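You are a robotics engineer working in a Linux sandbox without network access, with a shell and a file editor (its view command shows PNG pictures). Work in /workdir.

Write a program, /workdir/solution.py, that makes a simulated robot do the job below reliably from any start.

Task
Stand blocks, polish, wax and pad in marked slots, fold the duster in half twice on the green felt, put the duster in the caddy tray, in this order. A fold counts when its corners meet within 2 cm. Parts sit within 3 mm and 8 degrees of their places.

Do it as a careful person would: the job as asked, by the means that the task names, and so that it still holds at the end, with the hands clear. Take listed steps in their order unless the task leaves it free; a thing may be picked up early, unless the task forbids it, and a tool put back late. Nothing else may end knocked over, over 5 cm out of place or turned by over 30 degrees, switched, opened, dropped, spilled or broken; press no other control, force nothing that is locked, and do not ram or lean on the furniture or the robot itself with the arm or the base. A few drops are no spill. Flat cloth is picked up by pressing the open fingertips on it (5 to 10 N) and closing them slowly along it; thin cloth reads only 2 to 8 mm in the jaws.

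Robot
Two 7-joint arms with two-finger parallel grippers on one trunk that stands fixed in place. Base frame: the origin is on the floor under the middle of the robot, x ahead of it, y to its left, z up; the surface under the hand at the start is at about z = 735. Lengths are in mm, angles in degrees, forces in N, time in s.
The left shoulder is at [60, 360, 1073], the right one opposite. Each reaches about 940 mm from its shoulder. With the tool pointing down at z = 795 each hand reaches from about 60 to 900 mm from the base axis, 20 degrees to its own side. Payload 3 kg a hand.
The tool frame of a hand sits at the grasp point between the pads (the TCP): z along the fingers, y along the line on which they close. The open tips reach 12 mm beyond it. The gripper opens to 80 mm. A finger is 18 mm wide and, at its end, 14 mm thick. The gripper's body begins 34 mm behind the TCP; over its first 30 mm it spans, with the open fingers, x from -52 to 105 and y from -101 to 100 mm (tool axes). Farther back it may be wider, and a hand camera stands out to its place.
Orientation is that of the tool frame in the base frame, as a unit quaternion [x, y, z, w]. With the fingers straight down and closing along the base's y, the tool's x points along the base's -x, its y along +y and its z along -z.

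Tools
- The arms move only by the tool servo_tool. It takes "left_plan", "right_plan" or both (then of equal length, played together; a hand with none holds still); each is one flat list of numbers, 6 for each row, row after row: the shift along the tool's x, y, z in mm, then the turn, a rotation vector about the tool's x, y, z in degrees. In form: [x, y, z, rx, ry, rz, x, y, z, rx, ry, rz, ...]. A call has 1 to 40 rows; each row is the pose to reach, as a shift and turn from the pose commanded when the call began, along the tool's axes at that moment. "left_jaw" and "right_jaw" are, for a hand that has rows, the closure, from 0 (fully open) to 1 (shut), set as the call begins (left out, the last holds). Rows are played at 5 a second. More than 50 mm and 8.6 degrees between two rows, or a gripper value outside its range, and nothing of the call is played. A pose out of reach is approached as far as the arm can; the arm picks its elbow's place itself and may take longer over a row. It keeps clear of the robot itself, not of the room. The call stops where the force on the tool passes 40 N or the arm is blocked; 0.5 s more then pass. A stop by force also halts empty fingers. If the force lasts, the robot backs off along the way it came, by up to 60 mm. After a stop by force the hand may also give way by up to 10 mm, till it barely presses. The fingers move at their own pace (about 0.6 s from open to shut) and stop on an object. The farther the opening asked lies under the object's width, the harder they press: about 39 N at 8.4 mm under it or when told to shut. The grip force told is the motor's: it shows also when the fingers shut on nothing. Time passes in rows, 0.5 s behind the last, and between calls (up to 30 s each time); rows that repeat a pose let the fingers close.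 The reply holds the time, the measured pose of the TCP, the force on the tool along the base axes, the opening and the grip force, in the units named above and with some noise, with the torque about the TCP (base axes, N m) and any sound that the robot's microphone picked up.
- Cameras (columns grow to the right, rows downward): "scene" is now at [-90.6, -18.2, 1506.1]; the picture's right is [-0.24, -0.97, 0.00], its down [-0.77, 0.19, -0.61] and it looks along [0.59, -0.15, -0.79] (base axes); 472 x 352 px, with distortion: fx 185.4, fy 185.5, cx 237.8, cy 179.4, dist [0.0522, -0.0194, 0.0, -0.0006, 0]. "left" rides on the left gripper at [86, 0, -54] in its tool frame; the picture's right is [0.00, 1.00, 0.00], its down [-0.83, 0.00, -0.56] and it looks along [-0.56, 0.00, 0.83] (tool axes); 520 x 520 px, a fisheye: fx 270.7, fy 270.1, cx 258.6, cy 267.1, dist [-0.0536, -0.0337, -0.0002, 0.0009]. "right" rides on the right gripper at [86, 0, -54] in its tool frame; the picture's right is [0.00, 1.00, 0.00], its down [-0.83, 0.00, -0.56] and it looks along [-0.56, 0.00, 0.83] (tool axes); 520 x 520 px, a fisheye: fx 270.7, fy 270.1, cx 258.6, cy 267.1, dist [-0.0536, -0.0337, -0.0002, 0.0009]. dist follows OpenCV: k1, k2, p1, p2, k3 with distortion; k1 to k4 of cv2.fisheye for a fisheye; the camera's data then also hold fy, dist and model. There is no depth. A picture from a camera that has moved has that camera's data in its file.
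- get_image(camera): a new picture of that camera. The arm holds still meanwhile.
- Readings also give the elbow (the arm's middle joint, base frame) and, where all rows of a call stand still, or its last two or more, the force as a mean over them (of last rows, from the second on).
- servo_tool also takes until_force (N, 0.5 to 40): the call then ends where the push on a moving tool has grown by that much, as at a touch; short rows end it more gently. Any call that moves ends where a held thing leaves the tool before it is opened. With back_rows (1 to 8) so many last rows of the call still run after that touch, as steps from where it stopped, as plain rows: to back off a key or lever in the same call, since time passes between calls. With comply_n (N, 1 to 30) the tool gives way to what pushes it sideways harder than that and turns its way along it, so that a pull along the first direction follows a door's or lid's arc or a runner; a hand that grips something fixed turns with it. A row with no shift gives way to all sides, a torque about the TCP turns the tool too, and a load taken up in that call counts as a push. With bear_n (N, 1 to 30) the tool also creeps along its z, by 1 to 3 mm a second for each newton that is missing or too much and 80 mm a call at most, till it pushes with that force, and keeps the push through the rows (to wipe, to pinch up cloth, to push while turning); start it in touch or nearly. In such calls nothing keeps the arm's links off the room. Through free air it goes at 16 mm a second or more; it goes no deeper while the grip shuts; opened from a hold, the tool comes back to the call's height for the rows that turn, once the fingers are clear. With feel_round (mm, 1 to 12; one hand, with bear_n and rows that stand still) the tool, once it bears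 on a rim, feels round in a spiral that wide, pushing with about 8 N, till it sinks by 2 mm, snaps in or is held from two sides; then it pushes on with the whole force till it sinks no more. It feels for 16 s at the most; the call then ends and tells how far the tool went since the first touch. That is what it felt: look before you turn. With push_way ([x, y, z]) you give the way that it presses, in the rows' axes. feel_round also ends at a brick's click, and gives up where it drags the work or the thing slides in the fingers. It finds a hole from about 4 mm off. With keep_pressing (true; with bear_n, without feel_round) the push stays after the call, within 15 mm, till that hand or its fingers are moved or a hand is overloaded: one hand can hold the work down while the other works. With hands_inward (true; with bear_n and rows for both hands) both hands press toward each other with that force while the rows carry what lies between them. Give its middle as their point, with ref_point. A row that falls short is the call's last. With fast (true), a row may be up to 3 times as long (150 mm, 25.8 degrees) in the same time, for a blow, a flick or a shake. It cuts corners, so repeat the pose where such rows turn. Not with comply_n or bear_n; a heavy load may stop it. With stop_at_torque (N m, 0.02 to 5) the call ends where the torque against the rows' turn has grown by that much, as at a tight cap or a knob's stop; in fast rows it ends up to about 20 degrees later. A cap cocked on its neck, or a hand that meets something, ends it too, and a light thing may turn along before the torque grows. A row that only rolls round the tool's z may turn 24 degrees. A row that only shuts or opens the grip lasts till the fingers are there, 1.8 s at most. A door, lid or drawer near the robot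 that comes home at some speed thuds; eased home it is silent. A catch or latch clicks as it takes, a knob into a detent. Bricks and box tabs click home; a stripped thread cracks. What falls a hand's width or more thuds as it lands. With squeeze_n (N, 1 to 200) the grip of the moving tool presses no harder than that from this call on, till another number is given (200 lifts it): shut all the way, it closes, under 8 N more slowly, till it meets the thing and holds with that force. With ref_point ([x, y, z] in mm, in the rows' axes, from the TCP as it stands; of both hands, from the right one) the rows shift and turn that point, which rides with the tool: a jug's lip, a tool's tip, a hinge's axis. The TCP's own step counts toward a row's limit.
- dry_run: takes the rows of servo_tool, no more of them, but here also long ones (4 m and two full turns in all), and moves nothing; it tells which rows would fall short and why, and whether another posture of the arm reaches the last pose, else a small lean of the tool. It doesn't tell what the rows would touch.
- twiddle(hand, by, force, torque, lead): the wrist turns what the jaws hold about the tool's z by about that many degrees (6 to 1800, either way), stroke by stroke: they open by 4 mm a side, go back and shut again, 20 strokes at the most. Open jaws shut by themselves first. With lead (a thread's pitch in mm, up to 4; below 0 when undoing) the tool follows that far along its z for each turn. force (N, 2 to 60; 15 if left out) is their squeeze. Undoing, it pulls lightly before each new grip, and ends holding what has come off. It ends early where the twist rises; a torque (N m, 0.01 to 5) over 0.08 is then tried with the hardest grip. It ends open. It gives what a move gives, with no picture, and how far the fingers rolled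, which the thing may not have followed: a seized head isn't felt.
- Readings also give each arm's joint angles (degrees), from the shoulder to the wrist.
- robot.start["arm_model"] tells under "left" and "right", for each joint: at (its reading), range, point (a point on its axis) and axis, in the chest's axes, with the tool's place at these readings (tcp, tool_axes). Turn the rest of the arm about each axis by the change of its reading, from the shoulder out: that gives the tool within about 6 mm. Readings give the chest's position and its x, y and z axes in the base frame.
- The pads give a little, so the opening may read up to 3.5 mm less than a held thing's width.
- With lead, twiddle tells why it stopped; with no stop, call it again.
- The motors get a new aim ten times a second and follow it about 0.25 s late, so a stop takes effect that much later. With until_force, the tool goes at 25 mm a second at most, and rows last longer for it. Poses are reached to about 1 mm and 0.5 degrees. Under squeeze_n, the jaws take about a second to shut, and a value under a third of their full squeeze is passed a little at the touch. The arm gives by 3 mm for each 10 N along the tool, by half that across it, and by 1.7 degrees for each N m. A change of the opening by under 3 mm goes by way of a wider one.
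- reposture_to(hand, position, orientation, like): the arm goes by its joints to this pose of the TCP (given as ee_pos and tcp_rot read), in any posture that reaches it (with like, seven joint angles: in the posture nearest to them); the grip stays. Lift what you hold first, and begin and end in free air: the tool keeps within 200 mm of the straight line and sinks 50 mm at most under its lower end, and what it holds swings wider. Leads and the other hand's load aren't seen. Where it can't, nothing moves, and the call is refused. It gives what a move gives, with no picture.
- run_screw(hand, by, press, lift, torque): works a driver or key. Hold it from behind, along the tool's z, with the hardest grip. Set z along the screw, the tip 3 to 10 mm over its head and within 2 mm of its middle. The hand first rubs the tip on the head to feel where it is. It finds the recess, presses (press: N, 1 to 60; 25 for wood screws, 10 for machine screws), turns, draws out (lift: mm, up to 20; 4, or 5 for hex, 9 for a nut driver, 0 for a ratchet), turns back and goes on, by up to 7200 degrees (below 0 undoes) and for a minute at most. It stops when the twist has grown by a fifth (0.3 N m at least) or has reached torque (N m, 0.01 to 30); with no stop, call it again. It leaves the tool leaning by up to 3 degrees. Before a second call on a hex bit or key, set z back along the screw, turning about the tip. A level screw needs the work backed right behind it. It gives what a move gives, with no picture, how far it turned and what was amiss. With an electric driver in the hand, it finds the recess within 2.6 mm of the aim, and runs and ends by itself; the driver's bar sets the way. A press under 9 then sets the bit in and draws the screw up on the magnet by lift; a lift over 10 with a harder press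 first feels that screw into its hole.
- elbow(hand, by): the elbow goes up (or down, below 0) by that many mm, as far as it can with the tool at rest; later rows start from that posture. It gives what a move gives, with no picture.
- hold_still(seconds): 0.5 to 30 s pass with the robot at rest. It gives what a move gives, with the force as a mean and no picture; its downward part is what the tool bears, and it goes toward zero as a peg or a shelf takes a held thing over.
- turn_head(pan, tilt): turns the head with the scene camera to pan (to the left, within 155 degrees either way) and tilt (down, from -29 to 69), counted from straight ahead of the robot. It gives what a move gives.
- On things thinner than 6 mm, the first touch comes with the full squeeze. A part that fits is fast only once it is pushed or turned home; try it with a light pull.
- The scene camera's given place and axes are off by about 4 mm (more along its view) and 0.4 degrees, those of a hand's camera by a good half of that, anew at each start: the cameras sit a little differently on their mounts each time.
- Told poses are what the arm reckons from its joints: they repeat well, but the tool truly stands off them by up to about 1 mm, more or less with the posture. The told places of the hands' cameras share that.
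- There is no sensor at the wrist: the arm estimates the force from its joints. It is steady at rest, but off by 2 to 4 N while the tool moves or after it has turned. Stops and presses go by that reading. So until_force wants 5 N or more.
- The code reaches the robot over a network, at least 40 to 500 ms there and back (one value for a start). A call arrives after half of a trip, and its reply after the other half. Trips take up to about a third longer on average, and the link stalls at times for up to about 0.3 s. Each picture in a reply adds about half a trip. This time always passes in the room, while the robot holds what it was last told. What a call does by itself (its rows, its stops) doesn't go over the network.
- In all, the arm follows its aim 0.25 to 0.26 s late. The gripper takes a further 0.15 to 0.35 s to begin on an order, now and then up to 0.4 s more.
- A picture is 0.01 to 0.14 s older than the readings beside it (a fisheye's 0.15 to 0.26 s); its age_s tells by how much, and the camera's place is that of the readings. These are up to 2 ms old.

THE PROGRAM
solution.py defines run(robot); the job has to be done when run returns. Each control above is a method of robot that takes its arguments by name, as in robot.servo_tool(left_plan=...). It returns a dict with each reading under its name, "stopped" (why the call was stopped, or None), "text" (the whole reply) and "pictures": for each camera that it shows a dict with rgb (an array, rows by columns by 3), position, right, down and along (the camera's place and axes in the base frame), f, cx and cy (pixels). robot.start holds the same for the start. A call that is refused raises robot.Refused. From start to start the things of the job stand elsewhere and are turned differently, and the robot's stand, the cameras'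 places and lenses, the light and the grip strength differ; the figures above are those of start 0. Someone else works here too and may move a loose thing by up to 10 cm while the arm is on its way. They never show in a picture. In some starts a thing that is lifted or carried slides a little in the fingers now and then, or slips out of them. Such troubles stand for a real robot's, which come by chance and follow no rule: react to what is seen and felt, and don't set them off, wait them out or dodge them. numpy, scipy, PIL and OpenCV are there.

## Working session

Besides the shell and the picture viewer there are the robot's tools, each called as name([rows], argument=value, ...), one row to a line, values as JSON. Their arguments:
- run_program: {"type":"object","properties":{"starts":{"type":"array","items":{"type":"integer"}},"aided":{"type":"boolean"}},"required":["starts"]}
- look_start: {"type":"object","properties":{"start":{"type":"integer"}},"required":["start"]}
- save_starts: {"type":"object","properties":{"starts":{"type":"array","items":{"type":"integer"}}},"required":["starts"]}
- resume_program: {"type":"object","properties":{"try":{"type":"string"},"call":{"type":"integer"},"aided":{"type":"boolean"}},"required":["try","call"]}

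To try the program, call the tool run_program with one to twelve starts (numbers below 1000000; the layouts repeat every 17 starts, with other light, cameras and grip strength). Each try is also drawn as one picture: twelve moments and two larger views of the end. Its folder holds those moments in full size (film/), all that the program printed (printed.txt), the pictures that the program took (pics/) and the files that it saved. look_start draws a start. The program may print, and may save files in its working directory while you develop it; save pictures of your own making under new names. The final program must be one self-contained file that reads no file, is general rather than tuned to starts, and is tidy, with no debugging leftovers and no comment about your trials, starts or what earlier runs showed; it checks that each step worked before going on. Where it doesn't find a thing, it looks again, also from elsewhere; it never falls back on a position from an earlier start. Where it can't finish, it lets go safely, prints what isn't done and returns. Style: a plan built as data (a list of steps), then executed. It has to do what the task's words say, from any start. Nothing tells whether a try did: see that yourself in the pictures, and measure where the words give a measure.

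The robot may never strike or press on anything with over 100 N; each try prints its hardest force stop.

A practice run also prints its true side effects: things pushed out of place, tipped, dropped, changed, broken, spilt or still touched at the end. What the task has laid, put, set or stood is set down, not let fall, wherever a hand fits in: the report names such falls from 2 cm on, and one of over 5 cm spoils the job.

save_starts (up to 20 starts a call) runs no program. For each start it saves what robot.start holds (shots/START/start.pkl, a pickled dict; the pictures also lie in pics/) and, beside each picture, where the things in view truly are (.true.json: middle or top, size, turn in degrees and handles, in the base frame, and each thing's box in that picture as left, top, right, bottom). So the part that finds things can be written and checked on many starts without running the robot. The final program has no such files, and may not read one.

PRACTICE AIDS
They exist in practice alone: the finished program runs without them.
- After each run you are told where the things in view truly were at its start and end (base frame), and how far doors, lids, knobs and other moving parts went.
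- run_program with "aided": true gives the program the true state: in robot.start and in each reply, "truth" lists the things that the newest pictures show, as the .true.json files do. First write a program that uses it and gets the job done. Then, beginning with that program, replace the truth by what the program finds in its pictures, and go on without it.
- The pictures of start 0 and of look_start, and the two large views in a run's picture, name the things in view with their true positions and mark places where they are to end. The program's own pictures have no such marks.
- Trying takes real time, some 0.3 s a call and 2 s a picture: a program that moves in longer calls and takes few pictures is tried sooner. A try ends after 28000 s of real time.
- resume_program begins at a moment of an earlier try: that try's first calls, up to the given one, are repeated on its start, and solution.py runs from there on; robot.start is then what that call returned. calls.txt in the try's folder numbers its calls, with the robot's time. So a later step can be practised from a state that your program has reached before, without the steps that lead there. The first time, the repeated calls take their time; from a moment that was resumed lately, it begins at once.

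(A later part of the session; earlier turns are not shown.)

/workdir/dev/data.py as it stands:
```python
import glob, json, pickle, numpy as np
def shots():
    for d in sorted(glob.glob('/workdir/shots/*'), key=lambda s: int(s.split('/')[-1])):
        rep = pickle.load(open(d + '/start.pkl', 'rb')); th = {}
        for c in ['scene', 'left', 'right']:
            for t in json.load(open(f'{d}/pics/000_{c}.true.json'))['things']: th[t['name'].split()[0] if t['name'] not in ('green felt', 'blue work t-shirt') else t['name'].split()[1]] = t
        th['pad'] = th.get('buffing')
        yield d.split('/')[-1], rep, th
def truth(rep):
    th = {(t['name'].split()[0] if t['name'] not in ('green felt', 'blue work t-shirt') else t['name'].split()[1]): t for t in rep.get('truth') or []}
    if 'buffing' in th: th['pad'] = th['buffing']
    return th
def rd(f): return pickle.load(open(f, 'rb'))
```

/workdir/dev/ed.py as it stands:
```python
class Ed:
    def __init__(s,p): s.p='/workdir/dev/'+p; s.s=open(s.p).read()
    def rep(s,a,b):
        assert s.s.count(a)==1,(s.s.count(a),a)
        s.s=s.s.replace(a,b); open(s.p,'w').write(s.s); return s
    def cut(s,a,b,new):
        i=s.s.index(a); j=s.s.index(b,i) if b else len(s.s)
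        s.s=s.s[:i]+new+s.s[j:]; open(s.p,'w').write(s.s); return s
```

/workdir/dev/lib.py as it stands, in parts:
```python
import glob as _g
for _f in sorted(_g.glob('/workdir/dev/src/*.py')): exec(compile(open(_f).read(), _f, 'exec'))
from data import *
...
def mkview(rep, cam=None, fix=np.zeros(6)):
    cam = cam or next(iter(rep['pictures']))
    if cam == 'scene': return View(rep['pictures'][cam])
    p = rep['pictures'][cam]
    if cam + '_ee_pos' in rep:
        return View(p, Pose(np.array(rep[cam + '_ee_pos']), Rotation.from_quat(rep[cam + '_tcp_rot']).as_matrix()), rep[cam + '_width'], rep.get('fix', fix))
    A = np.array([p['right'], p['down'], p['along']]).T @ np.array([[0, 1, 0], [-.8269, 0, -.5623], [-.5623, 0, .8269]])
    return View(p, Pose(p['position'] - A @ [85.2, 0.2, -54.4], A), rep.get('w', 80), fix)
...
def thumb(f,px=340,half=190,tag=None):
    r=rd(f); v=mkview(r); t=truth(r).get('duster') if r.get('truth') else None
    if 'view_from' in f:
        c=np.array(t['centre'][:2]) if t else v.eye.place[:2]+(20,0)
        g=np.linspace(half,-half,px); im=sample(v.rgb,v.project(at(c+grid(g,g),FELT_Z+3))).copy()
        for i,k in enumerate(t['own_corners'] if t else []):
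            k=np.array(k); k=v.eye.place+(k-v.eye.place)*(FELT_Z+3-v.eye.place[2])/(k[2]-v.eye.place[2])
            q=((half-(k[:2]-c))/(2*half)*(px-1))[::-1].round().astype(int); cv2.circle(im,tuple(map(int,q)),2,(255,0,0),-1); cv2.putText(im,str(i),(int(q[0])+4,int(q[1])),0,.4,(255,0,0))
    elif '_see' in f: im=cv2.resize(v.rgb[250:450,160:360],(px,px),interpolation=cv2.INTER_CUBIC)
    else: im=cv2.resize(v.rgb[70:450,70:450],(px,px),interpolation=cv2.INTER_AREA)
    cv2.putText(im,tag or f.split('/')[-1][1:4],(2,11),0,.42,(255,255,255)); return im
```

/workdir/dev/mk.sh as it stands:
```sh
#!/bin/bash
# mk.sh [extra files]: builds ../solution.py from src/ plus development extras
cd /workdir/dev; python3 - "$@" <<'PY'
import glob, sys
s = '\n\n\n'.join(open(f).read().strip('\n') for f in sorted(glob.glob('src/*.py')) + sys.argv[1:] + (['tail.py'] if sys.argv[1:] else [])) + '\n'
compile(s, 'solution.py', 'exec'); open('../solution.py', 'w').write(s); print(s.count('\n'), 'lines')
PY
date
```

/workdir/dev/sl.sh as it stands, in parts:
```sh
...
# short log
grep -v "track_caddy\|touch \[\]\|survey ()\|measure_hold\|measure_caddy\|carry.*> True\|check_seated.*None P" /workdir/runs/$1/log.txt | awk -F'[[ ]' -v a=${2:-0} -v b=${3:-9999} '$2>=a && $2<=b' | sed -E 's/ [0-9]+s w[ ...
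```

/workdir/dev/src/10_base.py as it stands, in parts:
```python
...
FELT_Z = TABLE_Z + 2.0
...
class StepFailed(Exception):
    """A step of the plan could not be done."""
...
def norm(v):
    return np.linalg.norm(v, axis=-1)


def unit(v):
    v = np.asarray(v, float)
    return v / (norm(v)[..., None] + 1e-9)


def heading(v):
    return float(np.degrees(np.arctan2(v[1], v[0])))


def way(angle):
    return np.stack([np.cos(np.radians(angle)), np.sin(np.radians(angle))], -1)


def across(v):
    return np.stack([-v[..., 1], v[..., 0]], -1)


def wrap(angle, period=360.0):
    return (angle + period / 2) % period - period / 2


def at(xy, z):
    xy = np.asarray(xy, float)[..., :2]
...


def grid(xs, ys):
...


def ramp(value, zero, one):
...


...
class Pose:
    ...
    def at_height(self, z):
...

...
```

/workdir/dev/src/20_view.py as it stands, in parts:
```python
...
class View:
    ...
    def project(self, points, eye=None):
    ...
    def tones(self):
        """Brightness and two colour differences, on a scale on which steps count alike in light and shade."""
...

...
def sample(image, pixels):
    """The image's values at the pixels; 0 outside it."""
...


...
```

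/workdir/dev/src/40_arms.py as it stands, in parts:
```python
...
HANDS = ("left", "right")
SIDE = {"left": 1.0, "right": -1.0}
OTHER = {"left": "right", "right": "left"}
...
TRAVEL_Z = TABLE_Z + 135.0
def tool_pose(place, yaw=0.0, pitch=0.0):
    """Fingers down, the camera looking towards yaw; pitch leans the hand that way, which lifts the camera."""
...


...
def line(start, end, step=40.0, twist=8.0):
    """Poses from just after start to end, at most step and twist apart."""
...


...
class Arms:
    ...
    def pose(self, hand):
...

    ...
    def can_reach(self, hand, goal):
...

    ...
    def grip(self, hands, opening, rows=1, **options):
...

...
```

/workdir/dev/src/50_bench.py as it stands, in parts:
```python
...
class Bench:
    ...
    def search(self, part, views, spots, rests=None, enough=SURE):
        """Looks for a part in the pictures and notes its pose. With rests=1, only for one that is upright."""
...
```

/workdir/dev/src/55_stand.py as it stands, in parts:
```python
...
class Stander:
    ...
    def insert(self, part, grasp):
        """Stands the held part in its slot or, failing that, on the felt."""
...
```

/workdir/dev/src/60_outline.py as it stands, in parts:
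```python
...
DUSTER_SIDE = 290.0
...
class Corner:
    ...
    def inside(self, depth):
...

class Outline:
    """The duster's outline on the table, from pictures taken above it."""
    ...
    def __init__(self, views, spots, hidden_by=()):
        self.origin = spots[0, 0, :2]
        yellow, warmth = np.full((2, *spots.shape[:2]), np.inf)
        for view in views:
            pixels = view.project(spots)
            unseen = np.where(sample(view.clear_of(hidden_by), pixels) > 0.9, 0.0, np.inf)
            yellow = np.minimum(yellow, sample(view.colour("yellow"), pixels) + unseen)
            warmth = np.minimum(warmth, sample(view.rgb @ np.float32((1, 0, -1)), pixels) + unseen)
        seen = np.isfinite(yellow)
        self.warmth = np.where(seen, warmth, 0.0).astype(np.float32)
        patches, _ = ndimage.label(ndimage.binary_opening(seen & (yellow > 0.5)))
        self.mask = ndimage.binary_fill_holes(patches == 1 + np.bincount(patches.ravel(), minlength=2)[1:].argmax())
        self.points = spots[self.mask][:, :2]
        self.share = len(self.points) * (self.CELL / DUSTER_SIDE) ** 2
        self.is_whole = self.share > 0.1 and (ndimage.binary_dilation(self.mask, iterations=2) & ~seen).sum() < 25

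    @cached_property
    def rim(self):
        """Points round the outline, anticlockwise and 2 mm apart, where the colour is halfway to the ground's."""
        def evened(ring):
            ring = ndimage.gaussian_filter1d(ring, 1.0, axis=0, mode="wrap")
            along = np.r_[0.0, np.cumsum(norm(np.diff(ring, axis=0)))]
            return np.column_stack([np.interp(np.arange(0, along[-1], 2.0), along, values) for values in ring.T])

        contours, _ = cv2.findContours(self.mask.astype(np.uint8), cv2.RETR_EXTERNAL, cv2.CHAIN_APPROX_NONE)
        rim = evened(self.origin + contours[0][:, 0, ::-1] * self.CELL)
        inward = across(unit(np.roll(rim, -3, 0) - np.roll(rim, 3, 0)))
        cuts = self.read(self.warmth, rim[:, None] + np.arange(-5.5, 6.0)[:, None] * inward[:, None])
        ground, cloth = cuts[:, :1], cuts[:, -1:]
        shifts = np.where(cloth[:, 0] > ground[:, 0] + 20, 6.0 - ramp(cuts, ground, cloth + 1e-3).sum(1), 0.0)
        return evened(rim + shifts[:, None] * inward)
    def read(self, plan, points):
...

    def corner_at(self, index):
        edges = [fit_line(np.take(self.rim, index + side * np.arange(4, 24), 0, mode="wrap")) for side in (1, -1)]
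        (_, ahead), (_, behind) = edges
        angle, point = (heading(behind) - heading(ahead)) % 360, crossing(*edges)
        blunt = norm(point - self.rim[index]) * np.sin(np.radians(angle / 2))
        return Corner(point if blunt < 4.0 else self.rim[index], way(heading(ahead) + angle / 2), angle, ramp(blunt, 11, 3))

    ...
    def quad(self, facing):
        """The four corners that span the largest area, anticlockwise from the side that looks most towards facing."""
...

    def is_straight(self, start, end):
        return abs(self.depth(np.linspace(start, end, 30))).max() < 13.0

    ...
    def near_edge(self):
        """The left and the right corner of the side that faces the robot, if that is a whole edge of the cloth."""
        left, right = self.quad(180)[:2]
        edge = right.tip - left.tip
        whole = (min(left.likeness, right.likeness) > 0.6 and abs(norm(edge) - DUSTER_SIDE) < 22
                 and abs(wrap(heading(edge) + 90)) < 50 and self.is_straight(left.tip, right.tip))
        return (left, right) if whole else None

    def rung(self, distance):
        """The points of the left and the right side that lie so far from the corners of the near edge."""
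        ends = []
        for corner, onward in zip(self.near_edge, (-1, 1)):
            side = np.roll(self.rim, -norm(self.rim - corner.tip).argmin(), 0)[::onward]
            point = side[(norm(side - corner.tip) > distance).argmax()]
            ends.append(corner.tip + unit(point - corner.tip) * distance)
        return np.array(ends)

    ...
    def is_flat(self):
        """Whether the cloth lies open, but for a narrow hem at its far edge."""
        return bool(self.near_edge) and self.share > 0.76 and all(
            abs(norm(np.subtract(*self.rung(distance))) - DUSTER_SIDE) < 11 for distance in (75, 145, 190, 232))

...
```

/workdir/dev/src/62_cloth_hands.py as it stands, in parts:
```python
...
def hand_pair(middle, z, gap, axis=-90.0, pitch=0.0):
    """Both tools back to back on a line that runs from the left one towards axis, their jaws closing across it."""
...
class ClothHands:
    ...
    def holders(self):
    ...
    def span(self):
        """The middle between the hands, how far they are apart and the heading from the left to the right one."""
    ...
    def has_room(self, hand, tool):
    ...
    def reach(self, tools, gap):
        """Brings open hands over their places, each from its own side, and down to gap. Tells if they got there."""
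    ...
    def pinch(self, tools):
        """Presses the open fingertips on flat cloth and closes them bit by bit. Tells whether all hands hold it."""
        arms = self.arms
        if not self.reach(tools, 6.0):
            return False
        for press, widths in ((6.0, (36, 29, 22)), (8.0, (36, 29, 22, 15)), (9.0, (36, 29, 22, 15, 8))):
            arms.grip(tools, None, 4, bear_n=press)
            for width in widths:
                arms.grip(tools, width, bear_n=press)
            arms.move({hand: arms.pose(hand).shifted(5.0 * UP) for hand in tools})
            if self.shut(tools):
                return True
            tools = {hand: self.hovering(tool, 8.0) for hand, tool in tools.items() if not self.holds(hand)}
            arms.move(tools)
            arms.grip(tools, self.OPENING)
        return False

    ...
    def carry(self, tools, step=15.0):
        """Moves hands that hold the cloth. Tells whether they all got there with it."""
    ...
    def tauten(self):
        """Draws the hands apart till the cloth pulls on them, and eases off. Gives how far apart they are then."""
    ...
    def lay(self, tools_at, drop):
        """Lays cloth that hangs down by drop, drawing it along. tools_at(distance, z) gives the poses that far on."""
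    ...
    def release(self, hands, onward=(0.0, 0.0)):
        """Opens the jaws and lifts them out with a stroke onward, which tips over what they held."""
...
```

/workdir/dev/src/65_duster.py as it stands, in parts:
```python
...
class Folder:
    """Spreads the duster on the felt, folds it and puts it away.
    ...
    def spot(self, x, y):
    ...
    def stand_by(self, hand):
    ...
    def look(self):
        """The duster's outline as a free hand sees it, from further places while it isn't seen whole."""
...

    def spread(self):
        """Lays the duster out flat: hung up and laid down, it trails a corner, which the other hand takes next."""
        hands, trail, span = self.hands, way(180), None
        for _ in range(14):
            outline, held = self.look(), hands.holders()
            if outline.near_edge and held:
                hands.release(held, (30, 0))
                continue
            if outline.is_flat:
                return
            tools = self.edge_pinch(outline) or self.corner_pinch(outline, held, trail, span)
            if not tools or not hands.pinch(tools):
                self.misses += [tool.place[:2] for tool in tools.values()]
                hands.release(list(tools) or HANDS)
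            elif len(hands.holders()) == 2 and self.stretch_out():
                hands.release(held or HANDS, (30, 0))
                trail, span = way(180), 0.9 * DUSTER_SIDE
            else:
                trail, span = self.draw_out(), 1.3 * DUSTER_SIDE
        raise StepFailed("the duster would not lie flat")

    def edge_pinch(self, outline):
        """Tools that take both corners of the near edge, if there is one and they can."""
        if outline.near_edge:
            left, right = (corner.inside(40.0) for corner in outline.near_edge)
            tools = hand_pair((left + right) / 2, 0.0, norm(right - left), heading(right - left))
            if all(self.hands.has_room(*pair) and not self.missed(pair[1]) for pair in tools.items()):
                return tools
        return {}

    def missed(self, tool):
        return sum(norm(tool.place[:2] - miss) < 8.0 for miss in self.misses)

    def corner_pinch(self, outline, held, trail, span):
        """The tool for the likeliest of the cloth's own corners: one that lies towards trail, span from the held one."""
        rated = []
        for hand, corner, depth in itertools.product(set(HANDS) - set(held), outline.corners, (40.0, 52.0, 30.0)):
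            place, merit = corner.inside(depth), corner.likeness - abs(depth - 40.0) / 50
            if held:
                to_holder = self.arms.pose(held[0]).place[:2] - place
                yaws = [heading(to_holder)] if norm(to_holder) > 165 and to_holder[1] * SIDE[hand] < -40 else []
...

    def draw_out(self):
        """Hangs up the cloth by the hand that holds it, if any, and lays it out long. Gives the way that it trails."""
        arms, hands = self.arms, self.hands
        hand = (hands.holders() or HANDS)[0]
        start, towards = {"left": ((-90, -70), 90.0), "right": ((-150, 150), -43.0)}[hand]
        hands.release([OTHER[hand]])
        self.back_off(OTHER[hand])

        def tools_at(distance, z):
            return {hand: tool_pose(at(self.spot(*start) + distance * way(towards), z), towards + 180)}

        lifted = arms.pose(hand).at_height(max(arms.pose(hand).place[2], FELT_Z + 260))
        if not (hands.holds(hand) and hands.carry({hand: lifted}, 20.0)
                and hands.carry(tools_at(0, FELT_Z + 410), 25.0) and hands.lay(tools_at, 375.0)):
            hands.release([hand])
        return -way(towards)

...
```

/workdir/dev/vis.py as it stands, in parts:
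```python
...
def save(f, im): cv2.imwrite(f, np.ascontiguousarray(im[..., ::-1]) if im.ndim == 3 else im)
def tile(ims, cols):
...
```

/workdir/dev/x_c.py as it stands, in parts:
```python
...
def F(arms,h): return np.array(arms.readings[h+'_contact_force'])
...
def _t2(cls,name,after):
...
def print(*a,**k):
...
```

View /tmp/m.png

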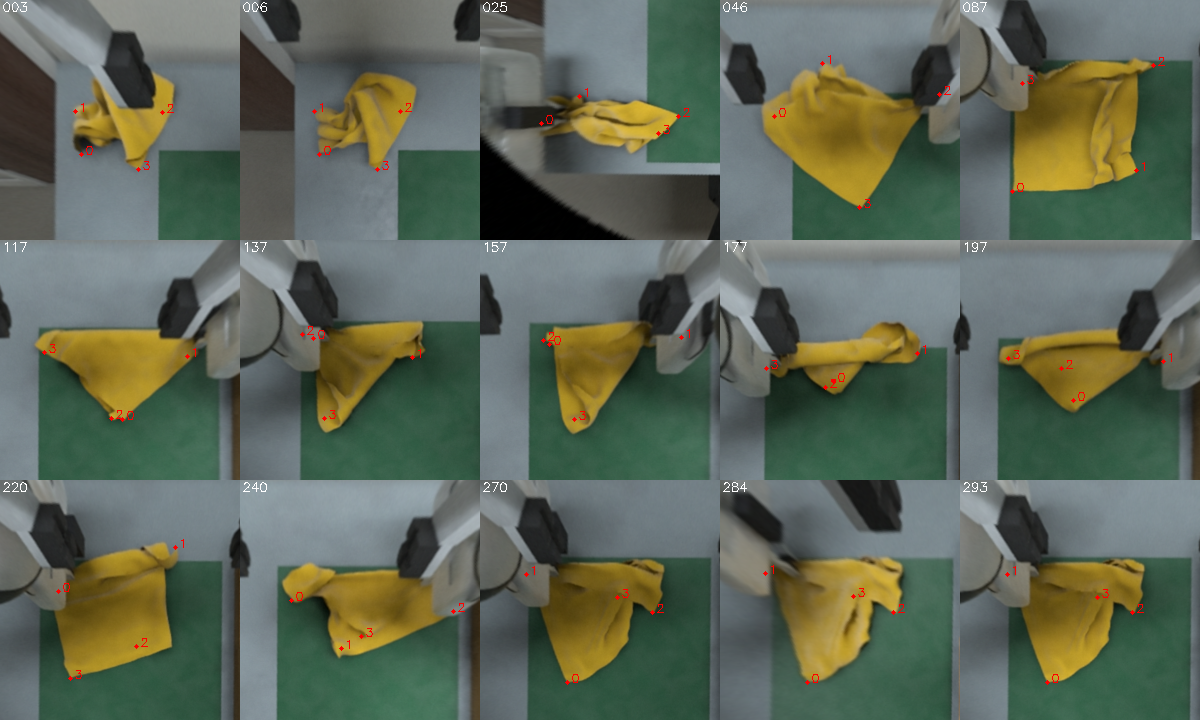

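```bash
cd /workdir/dev
grep ')a[0-9]' ../runs/054*/log.txt | sed -n 2p; ls -d ../runs/01[012]*; ls ../runs/012_start4 | head -12; python3 - <<'P'
import sys; sys.path.insert(0,'/workdir/dev')
from lib import *
import glob
ims=[];seen=set()
for d in sorted(glob.glob('/workdir/runs/01[012]_*')+glob.glob('/workdir/runs/00[6-9]_*'))[::-1]:
    s=int(d.split('start')[1])%17
    if s in seen: continue
    fs=sorted(glob.glob(d+'/p0*left_view_from.pkl'))
    if len(fs)<2: continue
    r=rd(fs[1]); v=mkview(r); t=truth(r).get('duster')
    if not t: continue
    seen.add(s); c=np.array(t['centre'][:2]); px=300; half=150; g=np.linspace(half,-half,px)
    c=c+(15,0)
    im=sample(v.rgb,v.project(at(c+grid(g,g),737))).copy()
    for i,k in enumerate(t['own_corners']):
        q=((half-(np.array(k[:2])-c))/(2*half)*(px-1))[::-1].round().astype(int); cv2.circle(im,tuple(map(int,q)),2,(255,0,0),-1); cv2.putText(im,str(i),(int(q[0])+4,int(q[1])),0,.4,(255,0,0))
    cv2.putText(im,str(s),(2,12),0,.5,(255,255,255)); ims.append(im)
save('/tmp/m.png',tile(ims,4))
P
```

```text
[6 386s w402]    (881,94)a105/0.9 (906,195)a120/0.4 (825,286)a39/0.4 (788,286)a165/0.0 (757,248)a107/0.6 (714,167)a24/0.0 sides [140. 182. 103. 149.]  
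../runs/010_start1
../runs/010_start16
../runs/010_start4
../runs/010_start8
../runs/011_start1
../runs/012_start4
../runs/012_start7
../runs/012_start8
calls.txt
film
film.png
log.txt
p003_right_view_from.pkl
p005_right_view_from.pkl
p007_right_view_from.pkl
p009_left_view_from.pkl
p011_left_view_from.pkl
p014_right_view_from.pkl
p016_right_pick.pkl
p024_left_view_from.pkl
```

View /tmp/m.png

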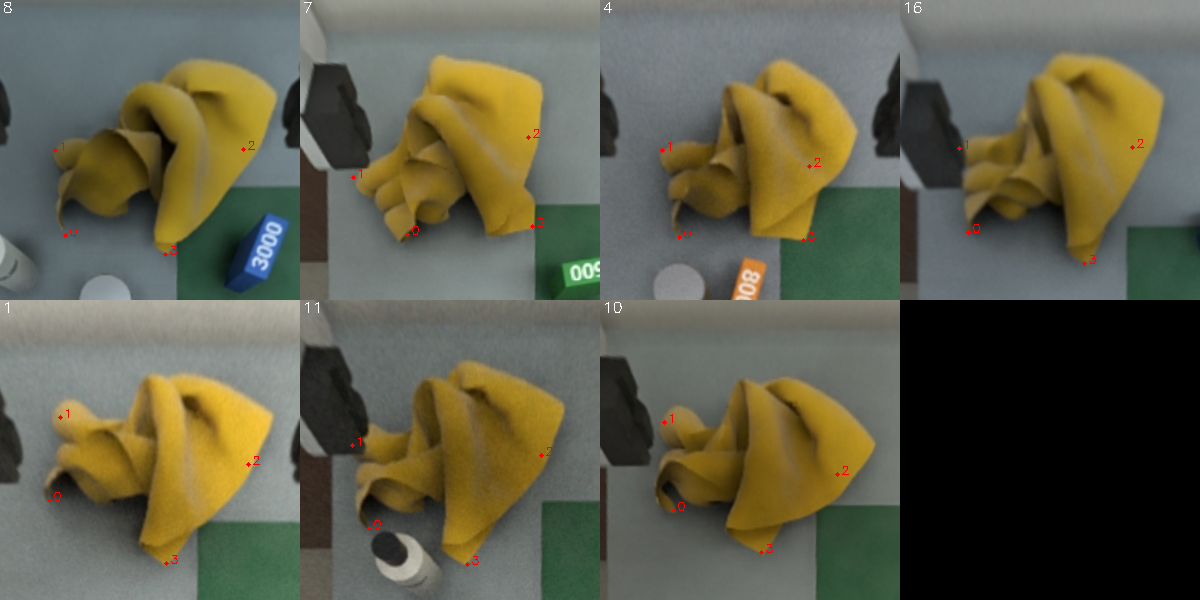

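```bash
cd /workdir/dev; python3 - <<'P'
from ed import Ed
e=Ed('src/60_outline.py')
e.rep('''        seen = np.isfinite(yellow)
''','''        seen = np.isfinite(yellow)
        self.shade = sample(views[-1].tones[..., 0], views[-1].project(spots))
''')
e.rep('''    def corner_at(self''','''    @cached_property
    def creases(self):
        """How sharply the shade changes at each spot of the cloth, from 0 to 1."""
        steepness = ndimage.gaussian_gradient_magnitude(self.shade, 0.8) / self.CELL
        return (ramp(steepness, 0.004, 0.03) * (self.depths > 6)).astype(np.float32)

    def corner_at(self''')
e.cut('''        """The left and the right corner of the side''','''    def rung(''','''        """The left and the right corner of the side that faces the robot, if that looks like an edge of the cloth."""
        left, right = self.quad(180)[:2]
        edge, shortest = right.tip - left.tip, 0.7 if self.share > 0.6 else 0.93
        likely = (min(left.likeness, right.likeness) > 0.6 and shortest < norm(edge) / DUSTER_SIDE < 1.08
                  and abs(wrap(heading(edge) + 90)) < 50 and self.is_straight(left.tip, right.tip, 20.0))
        return (left, right) if likely else None

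''')
e.rep('''    def is_straight(self, start, end):
        return abs(self.depth(np.linspace(start, end, 30))).max() < 13.0''','''    def is_straight(self, start, end, within=13.0):
        return abs(self.depth(np.linspace(start, end, 30))).max() < within''')
e.rep("(75, 145, 190, 232)","(20, 80, 145, 190, 232)")

e=Ed('src/62_cloth_hands.py')
e.cut('''        if not self.reach(tools, 6.0):''','''            for width in widths:''','''        if not self.reach(tools, 5.0):
            return False
        misread = max(-np.dot(arms.readings[f"{hand}_contact_force"], tool.axes[:, 2]) for hand, tool in tools.items())
        for press, widths in ((6.0, (36, 29, 22)), (8.0, (36, 29, 22, 15)), (9.0, (36, 29, 22, 15, 8))):
            press += float(np.clip(misread, 0.0, 4.0))
            arms.grip(tools, None, 5, bear_n=press)
''')

e=Ed('src/65_duster.py')
e.cut('''    def spread(self''','''    def draw_out(''','''    def spread(self):
        """Lays the duster out flat: hung up and laid down, it trails a corner, which the other hand takes next."""
        hands, trail = self.hands, None
        for _ in range(14):
            outline, held = self.look(), hands.holders()
            if outline.near_edge and held:
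                hands.release(held, -30 * trail)
                continue
            if outline.is_flat:
                return
            choices = self.corner_pinches(outline, held[0], trail) if held else self.first_pinches(outline)
            tools = self.best_of(choices)
            if not tools or not hands.pinch(tools):
                self.misses += [tool.place[:2] for tool in tools.values()]
                hands.release(list(tools) or HANDS)
            elif len(hands.holders()) < 2 or (trail := self.stretch_out(held or HANDS)) is None:
                trail = self.draw_out()
        raise StepFailed("the duster would not lie flat")

    def first_pinches(self, outline):
        """Merits and tools: both corners of the near edge, or a smooth place of the rim."""
        if outline.near_edge:
            left, right = (corner.inside(40.0) for corner in outline.near_edge)
            yield 0.5, hand_pair((left + right) / 2, 0.0, norm(right - left), heading(right - left))
        rim = outline.rim
        for point, along in zip(rim[::4], unit(np.roll(rim, -14, 0) - np.roll(rim, 14, 0))[::4]):
            tool = tool_pose(at(point + 19 * across(along), 0.0), wrap(heading(along) + 90, 180))
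            patch = tool(at(grid(np.arange(-15, 16, 5), np.arange(-35, 36, 5)), 0.0))
            merit = (min(outline.depth(patch[3]).min(), 10) / 10 - 1 - 4 * outline.read(outline.creases, patch).mean()
                     - (point[0] - rim[:, 0].min()) / 150)
            yield from ((merit, {"left": tool}), (merit - 0.5, {"right": tool}))

    def corner_pinches(self, outline, holder, trail):
        """Merits and tools for the free hand: corners that trail, and lie about a side's length from the holder or more."""
        for corner, depth in itertools.product(outline.corners, (40.0, 52.0, 30.0)):
            to_holder = self.arms.pose(holder).place[:2] - corner.inside(depth)
            if norm(to_holder) > 165:
                merit = corner.likeness + (corner.tip @ trail - 0.4 * abs(norm(to_holder) - 230) - abs(depth - 40)) / 40
                yield merit, {OTHER[holder]: tool_pose(at(corner.inside(depth), 0.0), heading(to_holder))}

    def best_of(self, choices):
        """The best tools that the arms can get to, avoiding places where a pinch has missed."""
        def merit(choice):
            return choice[0] - sum(norm(tool.place[:2] - miss) < 9.0 for tool in choice[1].values() for miss in self.misses)

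        roomy = (tools for _, tools in sorted(choices, key=merit, reverse=True)
                 if all(self.hands.has_room(hand, tool) for hand, tool in tools.items()))
        for tools in itertools.islice(roomy, 6):
            if not self.hands.holders():
                for hand in set(HANDS) - set(tools):
                    self.stand_by(hand)
                return tools
            if all(self.arms.can_reach(hand, tool.at_height(TRAVEL_Z)) for hand, tool in tools.items()):
                return tools
        return {}

    def stretch_out(self, leaving):
        """Lays the cloth down taut between both hands; the leaving ones let go. Gives the way that it trails, or None."""
        hands = self.hands
        middle, gap, axis = hands.span()
        if not (hands.carry(hand_pair(middle, FELT_Z + 150, gap, axis))
                and hands.carry(hand_pair(self.spot(-150, 25), FELT_Z + 310, gap), 20.0)):
            return None
        gap = hands.tauten()
        # Held across rather than by an edge, it is laid aslant, to trail towards the hand that comes free.
        end, drop, towards = ((self.spot(155, 25), 270.0, 0.0) if gap < 0.9 * DUSTER_SIDE else
                              (self.spot(125, 32), 240.0, -25.0 * SIDE[leaving[0]]))
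        if not hands.lay(lambda far, z: hand_pair(end + (far - drop - 35) * way(towards), z, gap, towards - 90), drop):
            return None
        hands.release(leaving, 30 * way(towards))
        return -way(towards)

''')
P
python3 - <<'P'
import sys; sys.path.insert(0,'/workdir/dev')
from lib import *
import glob
ims=[];seen=set();fl=[]
for d in sorted(glob.glob('/workdir/runs/01[012]_*')+glob.glob('/workdir/runs/00[6-9]_*'))[::-1]:
    s=int(d.split('start')[1])%17
    fs=sorted(glob.glob(d+'/p0*left_view_from.pkl'))
    if s in seen or len(fs)<2: continue
    seen.add(s); fl.append(fs[1])
fl+=glob.glob('/workdir/runs/038*/p006*')+glob.glob('/workdir/runs/054*/p006*')
for f in fl:
    r=rd(f); v=mkview(r); t=truth(r).get('duster')
    c=np.array(t['centre'][:2])+(15,0); px=240; half=150; g=np.linspace(half,-half,px)
    o=Outline([v],at(c+grid(np.arange(-200,200,2),np.arange(-200,200,2)),737))
    im=sample(v.rgb,v.project(at(c+grid(g,g),737))).copy()
    ch=sorted([k for k in Folder.first_pinches(None,o) if 'left' in k[1]],key=lambda k:-k[0])
    P=lambda p: tuple(map(int,((half-(p[:2]-c))/(2*half)*(px-1))[::-1].round()))
    for i,(m,tl) in list(enumerate(ch[:6]))[::-1]:
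        tl=tl['left']; cv2.line(im,P(tl((0,-29,0))),P(tl((0,29,0))),(255,0,0) if i==0 else (0,0,255),2 if i==0 else 1)
    cv2.putText(im,'%.2f'%ch[0][0],(2,12),0,.5,(255,255,255)); ims.append(im)
save('/tmp/m.png',tile(ims,5))
P
```

```text
(no output)
```

View /tmp/m.png

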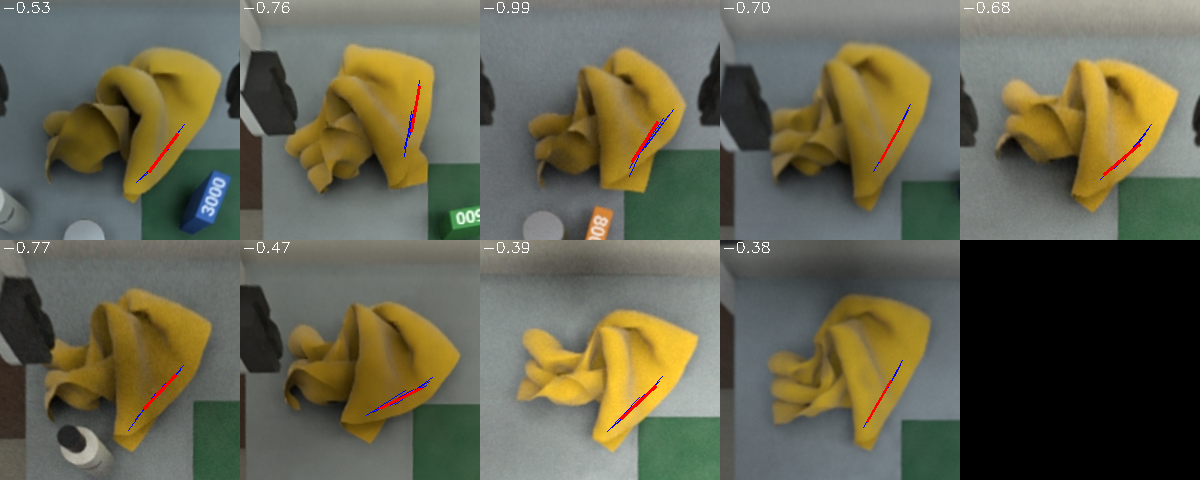

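```bash
cd /workdir/dev; cat >> x_c.py <<'E'
_t2(ClothHands,'reach',lambda s,t,*a:[F(s.arms,h) for h in t])
_look0=Folder.look
def _guard(self,*a):
    if self.arms.readings['time']-_S.setdefault('t0',self.arms.readings['time'])>_S.get('limit',460): raise TimeoutError('cloth time limit')
    return _look0(self,*a)
Folder.look=_guard
E
cat > cl.py <<'E'
#!/usr/bin/env python3
"""cl.py RUN [px] [max per start] [starts..]: one row of cloth looks for each start"""
import sys,glob,os,re; sys.path.insert(0,'/workdir/dev')
from lib import *
px=int(sys.argv[2]) if len(sys.argv)>2 else 150; n=int(sys.argv[3]) if len(sys.argv)>3 else 9; ims=[]
for d in sorted(glob.glob('/workdir/runs/%s_*'%sys.argv[1]),key=lambda d:int(d.split('start')[1])):
    s=d.split('start')[1]
    if sys.argv[4:] and s not in sys.argv[4:]: continue
    L=[l for l in open(d+'/log.txt') if re.search(r'\] (look |shut|lay)',l)]
    ns=[int(l[1:].split()[0]) for l,m in zip(L,L[1:]+['']) if '] look' in l and '] look' not in m]
    row=[thumb(glob.glob(d+'/p%03d_*'%k)[0],px,215,'%s:%d'%(s,k)) for k in ns]
    ims+=row+[np.zeros((px,px,3),np.uint8)]*(-len(row)%n)
save('/tmp/m.png',tile(ims,n))
E
cat > sm.py <<'E'
#!/usr/bin/env python3
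"""sm.py RUN: short summary of each start"""
import sys,glob,re
for d in sorted(glob.glob('/workdir/runs/%s_*'%sys.argv[1]),key=lambda d:int(d.split('start')[1])):
    L=open(d+'/log.txt').read().split('\n'); out=[]; last=''; sides=''; cloth=False
    for l in L:
        m=re.match(r'\[(\d+) (\d+)s w(\d+)\] (.*)',l)
        if not m: continue
        n,t,w,x=m.groups()
        if x.startswith('look'): cloth=True; last=' '.join(re.findall(r'\d\d:(\d+)',x))
        if 'sides' in x: sides=re.sub(r'[. ]+',' ',x.split('sides')[1].split(']')[0].strip(' ['))
        if x.startswith('shut'): out.append('j'+'/'.join(re.findall(r'\(([\d.]+), [\d.]+\)',x)))
        if x.startswith('tauten'): out.append('t%d'%float(x.split()[1]))
        if x.startswith('lay False'): out.append('LAYFAIL')
        if 'stop:' in x and 'touch' not in x:
            out.append(('slip' if 'LEFT' in x else 'meet' if 'would meet' in x else 'reach' if 'out of reach' in x else 'FORCE' if 'force' in x else 'stop')+'@'+n)
        if x.startswith('>> Done'):
            k=x.split()
            if 'fold' in x or 'tray' in x: out.append('%s@%s<%s|%s>'%('F2' if 'again' in x else 'F1' if 'fold' in x else 'TRAY',n,last,sides))
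            elif 'pad' in x: out.append('PARTS@%s(%ss)'%(n,t))
            elif 'spread' in x: out.append('FLAT@'+n)
        elif x.startswith('>>'): out.append('!@%s %s<%s|%s>'%(n,x[3:].split(':')[-1][:50],last,sides))
        if 'Traceback' in x: out.append('CRASH@'+n)
    print(d.split('/')[-1],'%ss w%s:'%(t,w),' '.join(out))
E
chmod +x cl.py sm.py; ./mk.sh dbg.py x_c.py
```

```text
2075 lines
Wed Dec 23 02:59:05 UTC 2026
```

run_program(starts=[0,2,5,9,12,16], aided=true)

```text
start 0: the program ran to its end; ended at 837 s after 423 calls; force stops 0; side effects: duster is still touched; picture: runs/055_start0/film.png
truly, at the start (base frame, mm): purple sanding block middle [532.0, -40.0, 767.0], turned 147.0 degrees; red sanding block middle [501.0, 110.0, 765.0], turned -5.0 degrees; orange sanding block middle [480.0, -145.0, 767.0], turned -20.0 degrees; green sanding block middle [601.0, 94.0, 765.0], turned -21.0 degrees; blue sanding block middle [357.0, 90.0, 765.0], turned 53.0 degrees; polish bottle middle [425.0, 128.0, 782.0], turned 83.0 degrees; wax tin middle [379.0, -54.0, 764.0], turned 166.0 degrees; buffing pad middle [454.0, 64.0, 773.0], turned -90.0 degrees; duster middle [707.0, 128.0, 750.0], its own corners [[655.0, 195.0, 736.0], [723.0, 233.0, 741.0], [724.0, 43.0, 736.0], [643.0, 49.0, 736.0]], 29% lying open; green felt top [514.0, -156.0, 737.0], turned 90.0 degrees; caddy tray top [626.0, -486.0, 741.0], turned -90.0 degrees; finishing caddy middle [542.0, -486.0, 752.0], turned -90.0 degrees
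truly, at the end (base frame, mm): purple sanding block middle [392.0, -392.0, 773.0], turned 90.0 degrees; red sanding block middle [392.0, -439.0, 773.0], turned -90.0 degrees; orange sanding block middle [393.0, -486.0, 773.0], turned -90.0 degrees; green sanding block middle [393.0, -533.0, 773.0], turned -90.0 degrees; blue sanding block middle [393.0, -580.0, 773.0], turned 90.0 degrees; polish bottle middle [471.0, -408.0, 790.0], turned 84.0 degrees; wax tin middle [472.0, -486.0, 770.0], turned 167.0 degrees; buffing pad middle [471.0, -565.0, 781.0], turned -89.0 degrees; duster middle [657.0, -169.0, 745.0], its own corners [[642.0, -227.0, 738.0], [592.0, -23.0, 742.0], [576.0, -115.0, 744.0], [688.0, -276.0, 754.0]], 33% lying open; green felt top [514.0, -156.0, 737.0], turned 90.0 degrees; caddy tray top [626.0, -486.0, 741.0], turned -90.0 degrees; finishing caddy middle [542.0, -486.0, 752.0], turned -90.0 degrees
CRASH TimeoutError('cloth time limit') (2065, '_guard')

start 2: the program ran to its end; ended at 802 s after 381 calls; force stops 0; side effects: duster is still touched; picture: runs/055_start2/film.png
truly, at the start (base frame, mm): purple sanding block middle [501.0, -39.0, 767.0], turned -116.0 degrees; red sanding block middle [495.0, 107.0, 765.0], turned 143.0 degrees; orange sanding block middle [694.0, -54.0, 767.0], turned -133.0 degrees; green sanding block middle [432.0, 131.0, 765.0], turned -3.0 degrees; blue sanding block middle [377.0, 137.0, 765.0], turned -162.0 degrees; polish bottle middle [534.0, 186.0, 782.0], turned -176.0 degrees; wax tin middle [466.0, 273.0, 762.0], turned -158.0 degrees; buffing pad middle [555.0, 26.0, 775.0], turned -104.0 degrees; duster middle [803.0, 161.0, 752.0], its own corners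 [[732.0, 242.0, 736.0], [822.0, 262.0, 744.0], [817.0, 65.0, 736.0], [710.0, 168.0, 741.0]], 28% lying open; green felt top [564.0, -106.0, 737.0], turned 90.0 degrees; caddy tray top [676.0, -436.0, 741.0], turned -90.0 degrees; finishing caddy middle [592.0, -436.0, 752.0], turned -90.0 degrees
truly, at the end (base frame, mm): purple sanding block middle [442.0, -341.0, 773.0], turned -90.0 degrees; red sanding block middle [442.0, -389.0, 773.0], turned 90.0 degrees; polish bottle middle [521.0, -359.0, 790.0], turned -176.0 degrees; duster middle [643.0, -65.0, 744.0], its own corners [[534.0, 2.0, 738.0], [638.0, -231.0, 741.0], [531.0, -6.0, 738.0], [716.0, 48.0, 744.0]], 39% lying open; green felt top [564.0, -106.0, 737.0], turned 90.0 degrees; finishing caddy middle [592.0, -436.0, 752.0], turned -90.0 degrees
CRASH TimeoutError('cloth time limit') (2065, '_guard')

start 5: the program ran to its end; ended at 967 s after 443 calls; force stops 0; side effects: none; picture: runs/055_start5/film.png
truly, at the start (base frame, mm): purple sanding block middle [350.0, 288.0, 765.0], turned 142.0 degrees; red sanding block middle [363.0, 6.0, 767.0], turned -132.0 degrees; orange sanding block middle [386.0, 96.0, 767.0], turned -68.0 degrees; green sanding block middle [445.0, 261.0, 765.0], turned -101.0 degrees; blue sanding block middle [362.0, 212.0, 765.0], turned -18.0 degrees; polish bottle middle [569.0, 281.0, 782.0], turned -148.0 degrees; wax tin middle [550.0, 202.0, 762.0], turned 34.0 degrees; buffing pad middle [416.0, 202.0, 773.0], turned -87.0 degrees; duster middle [731.0, 172.0, 750.0], its own corners [[668.0, 201.0, 736.0], [706.0, 272.0, 741.0], [779.0, 92.0, 736.0], [670.0, 134.0, 736.0]], 26% lying open; green felt top [514.0,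 -56.0, 737.0], turned 90.0 degrees; caddy tray top [626.0, -386.0, 741.0], turned -90.0 degrees; finishing caddy middle [542.0, -386.0, 752.0], turned -90.0 degrees
truly, at the end (base frame, mm): purple sanding block middle [391.0, -292.0, 773.0], turned 91.0 degrees; red sanding block middle [392.0, -339.0, 773.0], turned -90.0 degrees; orange sanding block middle [391.0, -386.0, 773.0], turned -90.0 degrees; green sanding block middle [392.0, -432.0, 773.0], turned -90.0 degrees; blue sanding block middle [393.0, -480.0, 773.0], turned -89.0 degrees; polish bottle middle [471.0, -309.0, 790.0], turned -147.0 degrees; wax tin middle [471.0, -387.0, 770.0], turned 34.0 degrees; buffing pad middle [470.0, -465.0, 781.0], turned -85.0 degrees; duster middle [517.0, -33.0, 739.0], its own corners [[357.0, 3.0, 738.0], [358.0, -2.0, 738.0], [597.0, -168.0, 741.0], [593.0, -151.0, 738.0]], 50% lying open; green felt top [514.0, -56.0, 737.0], turned 90.0 degrees; caddy tray top [626.0, -386.0, 741.0], turned -90.0 degrees; finishing caddy middle [542.0, -386.0, 752.0], turned -90.0 degrees
CRASH TimeoutError('cloth time limit') (2065, '_guard')

start 9: the program ran to its end; ended at 788 s after 408 calls; force stops 0; side effects: duster is still touched; picture: runs/055_start9/film.png
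truly, at the start (base frame, mm): purple sanding block middle [393.0, 41.0, 767.0], turned 11.0 degrees; red sanding block middle [567.0, 193.0, 765.0], turned 150.0 degrees; orange sanding block middle [454.0, 271.0, 765.0], turned -173.0 degrees; green sanding block middle [417.0, 148.0, 765.0], turned -68.0 degrees; blue sanding block middle [352.0, 112.0, 767.0], turned 22.0 degrees; polish bottle middle [589.0, 264.0, 782.0], turned -179.0 degrees; wax tin middle [555.0, 14.0, 764.0], turned -127.0 degrees; buffing pad middle [342.0, 267.0, 773.0], turned -147.0 degrees; duster middle [753.0, 173.0, 750.0], its own corners [[685.0, 246.0, 736.0], [768.0, 266.0, 741.0], [788.0, 73.0, 736.0], [672.0, 134.0, 737.0]], 26% lying open; green felt top [514.0, -56.0, 737.0], turned 90.0 degrees; caddy tray top [626.0, -386.0, 741.0], turned -90.0 degrees; finishing caddy middle [542.0, -386.0, 752.0], turned -90.0 degrees
truly, at the end (base frame, mm): purple sanding block middle [392.0, -291.0, 773.0], turned -89.0 degrees; red sanding block middle [392.0, -339.0, 773.0], turned 90.0 degrees; orange sanding block middle [392.0, -385.0, 773.0], turned 90.0 degrees; green sanding block middle [392.0, -432.0, 773.0], turned -90.0 degrees; blue sanding block middle [392.0, -479.0, 773.0], turned -89.0 degrees; polish bottle middle [472.0, -308.0, 790.0], turned -178.0 degrees; wax tin middle [472.0, -386.0, 770.0], turned -127.0 degrees; buffing pad middle [472.0, -465.0, 781.0], turned -147.0 degrees; duster middle [623.0, -20.0, 747.0], its own corners [[712.0, -193.0, 745.0], [620.0, -113.0, 743.0], [535.0, 151.0, 747.0], [549.0, -56.0, 738.0]], 31% lying open; green felt top [514.0, -56.0, 737.0], turned 90.0 degrees; caddy tray top [626.0, -386.0, 741.0], turned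 -90.0 degrees; finishing caddy middle [542.0, -386.0, 752.0], turned -90.0 degrees
Failed to fold the duster in half again: the hands did not keep hold of the duster.
CRASH TimeoutError('cloth time limit') (2065, '_guard')

start 12: the program ran to its end; ended at 922 s after 491 calls; force stops 20, the hardest at 40 N; side effects: none; picture: runs/055_start12/film.png
truly, at the start (base frame, mm): purple sanding block middle [583.0, -57.0, 767.0], turned 124.0 degrees; red sanding block middle [527.0, 90.0, 765.0], turned 53.0 degrees; orange sanding block middle [281.0, 64.0, 765.0], turned -139.0 degrees; green sanding block middle [306.0, -72.0, 767.0], turned -172.0 degrees; blue sanding block middle [435.0, 172.0, 765.0], turned -121.0 degrees; polish bottle middle [527.0, -121.0, 784.0], turned -158.0 degrees; wax tin middle [399.0, 98.0, 762.0], turned -66.0 degrees; buffing pad middle [349.0, -4.0, 775.0], turned -73.0 degrees; duster middle [718.0, 95.0, 751.0], its own corners [[634.0, 149.0, 744.0], [710.0, 194.0, 738.0], [763.0, 4.0, 736.0], [652.0, 46.0, 737.0]], 28% lying open; green felt top [464.0, -156.0, 737.0], turned 90.0 degrees; caddy tray top [576.0, -486.0, 741.0], turned -90.0 degrees; finishing caddy middle [492.0, -486.0, 752.0], turned -90.0 degrees; door lever middle [872.0, 412.0, 1021.0], turned to -0.0 degrees (shut 0.0, open 40.0)
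truly, at the end (base frame, mm): purple sanding block middle [341.0, -392.0, 773.0], turned -89.0 degrees; red sanding block middle [342.0, -438.0, 773.0], turned 90.0 degrees; orange sanding block middle [343.0, -485.0, 773.0], turned -90.0 degrees; green sanding block middle [341.0, -532.0, 773.0], turned 90.0 degrees; polish bottle middle [420.0, -407.0, 790.0], turned -158.0 degrees; wax tin middle [421.0, -486.0, 770.0], turned -66.0 degrees; buffing pad middle [421.0, -563.0, 781.0], turned -72.0 degrees; duster middle [477.0, -132.0, 739.0], its own corners [[552.0, -266.0, 747.0], [560.0, -270.0, 738.0], [316.0, -101.0, 738.0], [316.0, -105.0, 738.0]], 50% lying open; green felt top [464.0, -156.0, 737.0], turned 90.0 degrees; caddy tray top [576.0, -485.0, 741.0], turned -90.0 degrees; finishing caddy middle [492.0, -485.0, 752.0], turned -90.0 degrees
truly, parts that move: door lever turns from 0 (shut) to 40 (open) degrees: -0 at the start, -0 to -0 on the way, -0 at the end
CRASH TimeoutError('cloth time limit') (2065, '_guard')

start 16: the program ran to its end; ended at 814 s after 423 calls; force stops 0; side effects: none; picture: runs/055_start16/film.png
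truly, at the start (base frame, mm): purple sanding block middle [543.0, 188.0, 765.0], turned -133.0 degrees; red sanding block middle [478.0, 225.0, 765.0], turned 26.0 degrees; orange sanding block middle [540.0, 264.0, 765.0], turned 124.0 degrees; green sanding block middle [402.0, 210.0, 765.0], turned 124.0 degrees; blue sanding block middle [736.0, 34.0, 767.0], turned -165.0 degrees; polish bottle middle [397.0, 295.0, 782.0], turned 162.0 degrees; wax tin middle [606.0, 271.0, 762.0], turned -95.0 degrees; buffing pad middle [468.0, 30.0, 775.0], turned -79.0 degrees; duster middle [809.0, 203.0, 751.0], its own corners [[741.0, 285.0, 736.0], [826.0, 294.0, 739.0], [827.0, 120.0, 736.0], [710.0, 168.0, 737.0]], 27% lying open; green felt top [564.0, -56.0, 737.0], turned 90.0 degrees; caddy tray top [676.0, -386.0, 741.0], turned -90.0 degrees; finishing caddy middle [592.0, -386.0, 752.0], turned -90.0 degrees
truly, at the end (base frame, mm): purple sanding block middle [441.0, -293.0, 773.0], turned -90.0 degrees; red sanding block middle [442.0, -339.0, 773.0], turned -90.0 degrees; orange sanding block middle [443.0, -386.0, 773.0], turned 90.0 degrees; polish bottle middle [521.0, -308.0, 790.0], turned 167.0 degrees; wax tin middle [522.0, -385.0, 770.0], turned -96.0 degrees; duster middle [618.0, -46.0, 740.0], its own corners [[774.0, -135.0, 736.0], [706.0, 100.0, 747.0], [466.0, 86.0, 738.0], [495.0, -181.0, 738.0]], 79% lying open; green felt top [564.0, -56.0, 737.0], turned 90.0 degrees; finishing caddy middle [592.0, -386.0, 752.0], turned -90.0 degrees
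CRASH TimeoutError('cloth time limit') (2065, '_guard')
```

```bash
cd /workdir/dev; ./sm.py 055; ./cl.py 055 150 9
```

```text
055_start0 837s w2172: PARTS@181(334s) j1.9 j1.9 t296 j1.8 t222 j1.9 t292 j1.9 t243 j0.0 j1.8 t234 meet@318 meet@321 j2.1 t348 j1.6 t215 j1.9 j7.3 t232 CRASH@407 !@407 CRASH TimeoutError('cloth time limit') (2065, '_gu<144 112 36 36 173 140|216 92 230 44 >
055_start2 802s w2096: PARTS@175(340s) reach@180 reach@183 j2.8 slip@217 j2.4 t188 j0.0 j1.8 t204 j0.0 j2.8 t252 j1.8 t251 j1.8 t332 j1.8 t212 j2.8 t289 CRASH@367 !@367 CRASH TimeoutError('cloth time limit') (2065, '_gu<239 376 277 206 261 205|280 273 229 205 >
055_start5 966s w2135: PARTS@234(462s) j1.8 j1.8 t280 j1.8 t207 meet@299 j1.8/2.4 t164 j1.8 j2.1 t287 j1.8 t230 j1.8/1.8 t202 FLAT@416 j1.8/1.8 CRASH@436 !@436 CRASH TimeoutError('cloth time limit') (2065, '_gu<233 366 283 277 350 215|288 252 298 264 >
055_start9 788s w1923: PARTS@169(306s) j2.6 j0.0 j2.0 t269 j0.0 j0.0 slip@251 j1.8 t212 meet@265 j2.0/2.0 t232 FLAT@295 j2.0/2.0 F1@318<5 294 293 294 293 9|150 298 148 304 > j1.8 meet@335 !@335  the hands did not keep hold of the duster.<5 294 293 294 293 9|150 298 148 303 > j2.0 j2.0 t347 j2.6 t337 CRASH@400 !@400 CRASH TimeoutError('cloth time limit') (2065, '_gu<104 382 284 219 119 199|202 350 49 209 >
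055_start12 922s w2210: slip@35 meet@105 meet@106 meet@107 meet@111 meet@112 meet@113 meet@121 meet@122 meet@123 meet@131 meet@132 meet@133 meet@141 meet@142 meet@143 reach@151 reach@153 reach@155 PARTS@246(438s) j1.9 FORCE@275 FORCE@276 j0.0 FORCE@284 FORCE@285 FORCE@286 FORCE@287 j0.0 FORCE@294 FORCE@295 FORCE@296 FORCE@297 FORCE@299 j0.0 FORCE@312 j0.0 FORCE@320 FORCE@321 FORCE@323 j1.9 t272 meet@337 meet@340 j2.5 t220 j10.2 t214 j0.0 j2.1 t337 j1.2 t262 FORCE@441 FORCE@442 FORCE@443 FORCE@444 FORCE@445 j1.9/1.9 t239 FLAT@459 j1.9/2.1 CRASH@479 !@479 CRASH TimeoutError('cloth time limit') (2065, '_gu<231 362 286 282 373 237|288 265 299 267 >
055_start16 814s w2393: PARTS@193(348s) j3.1 j0.0 j1.6 t305 meet@248 meet@251 j6.6 slip@264 meet@274 meet@277 j10.5 t289 j2.0 t313 j2.0 t196 j2.0 t299 meet@359 meet@362 j2.0 t211 j2.0/2.3 t209 CRASH@408 !@408 CRASH TimeoutError('cloth time limit') (2065, '_gu<249 317 238 200 352 265|267 220 272 268 >
```

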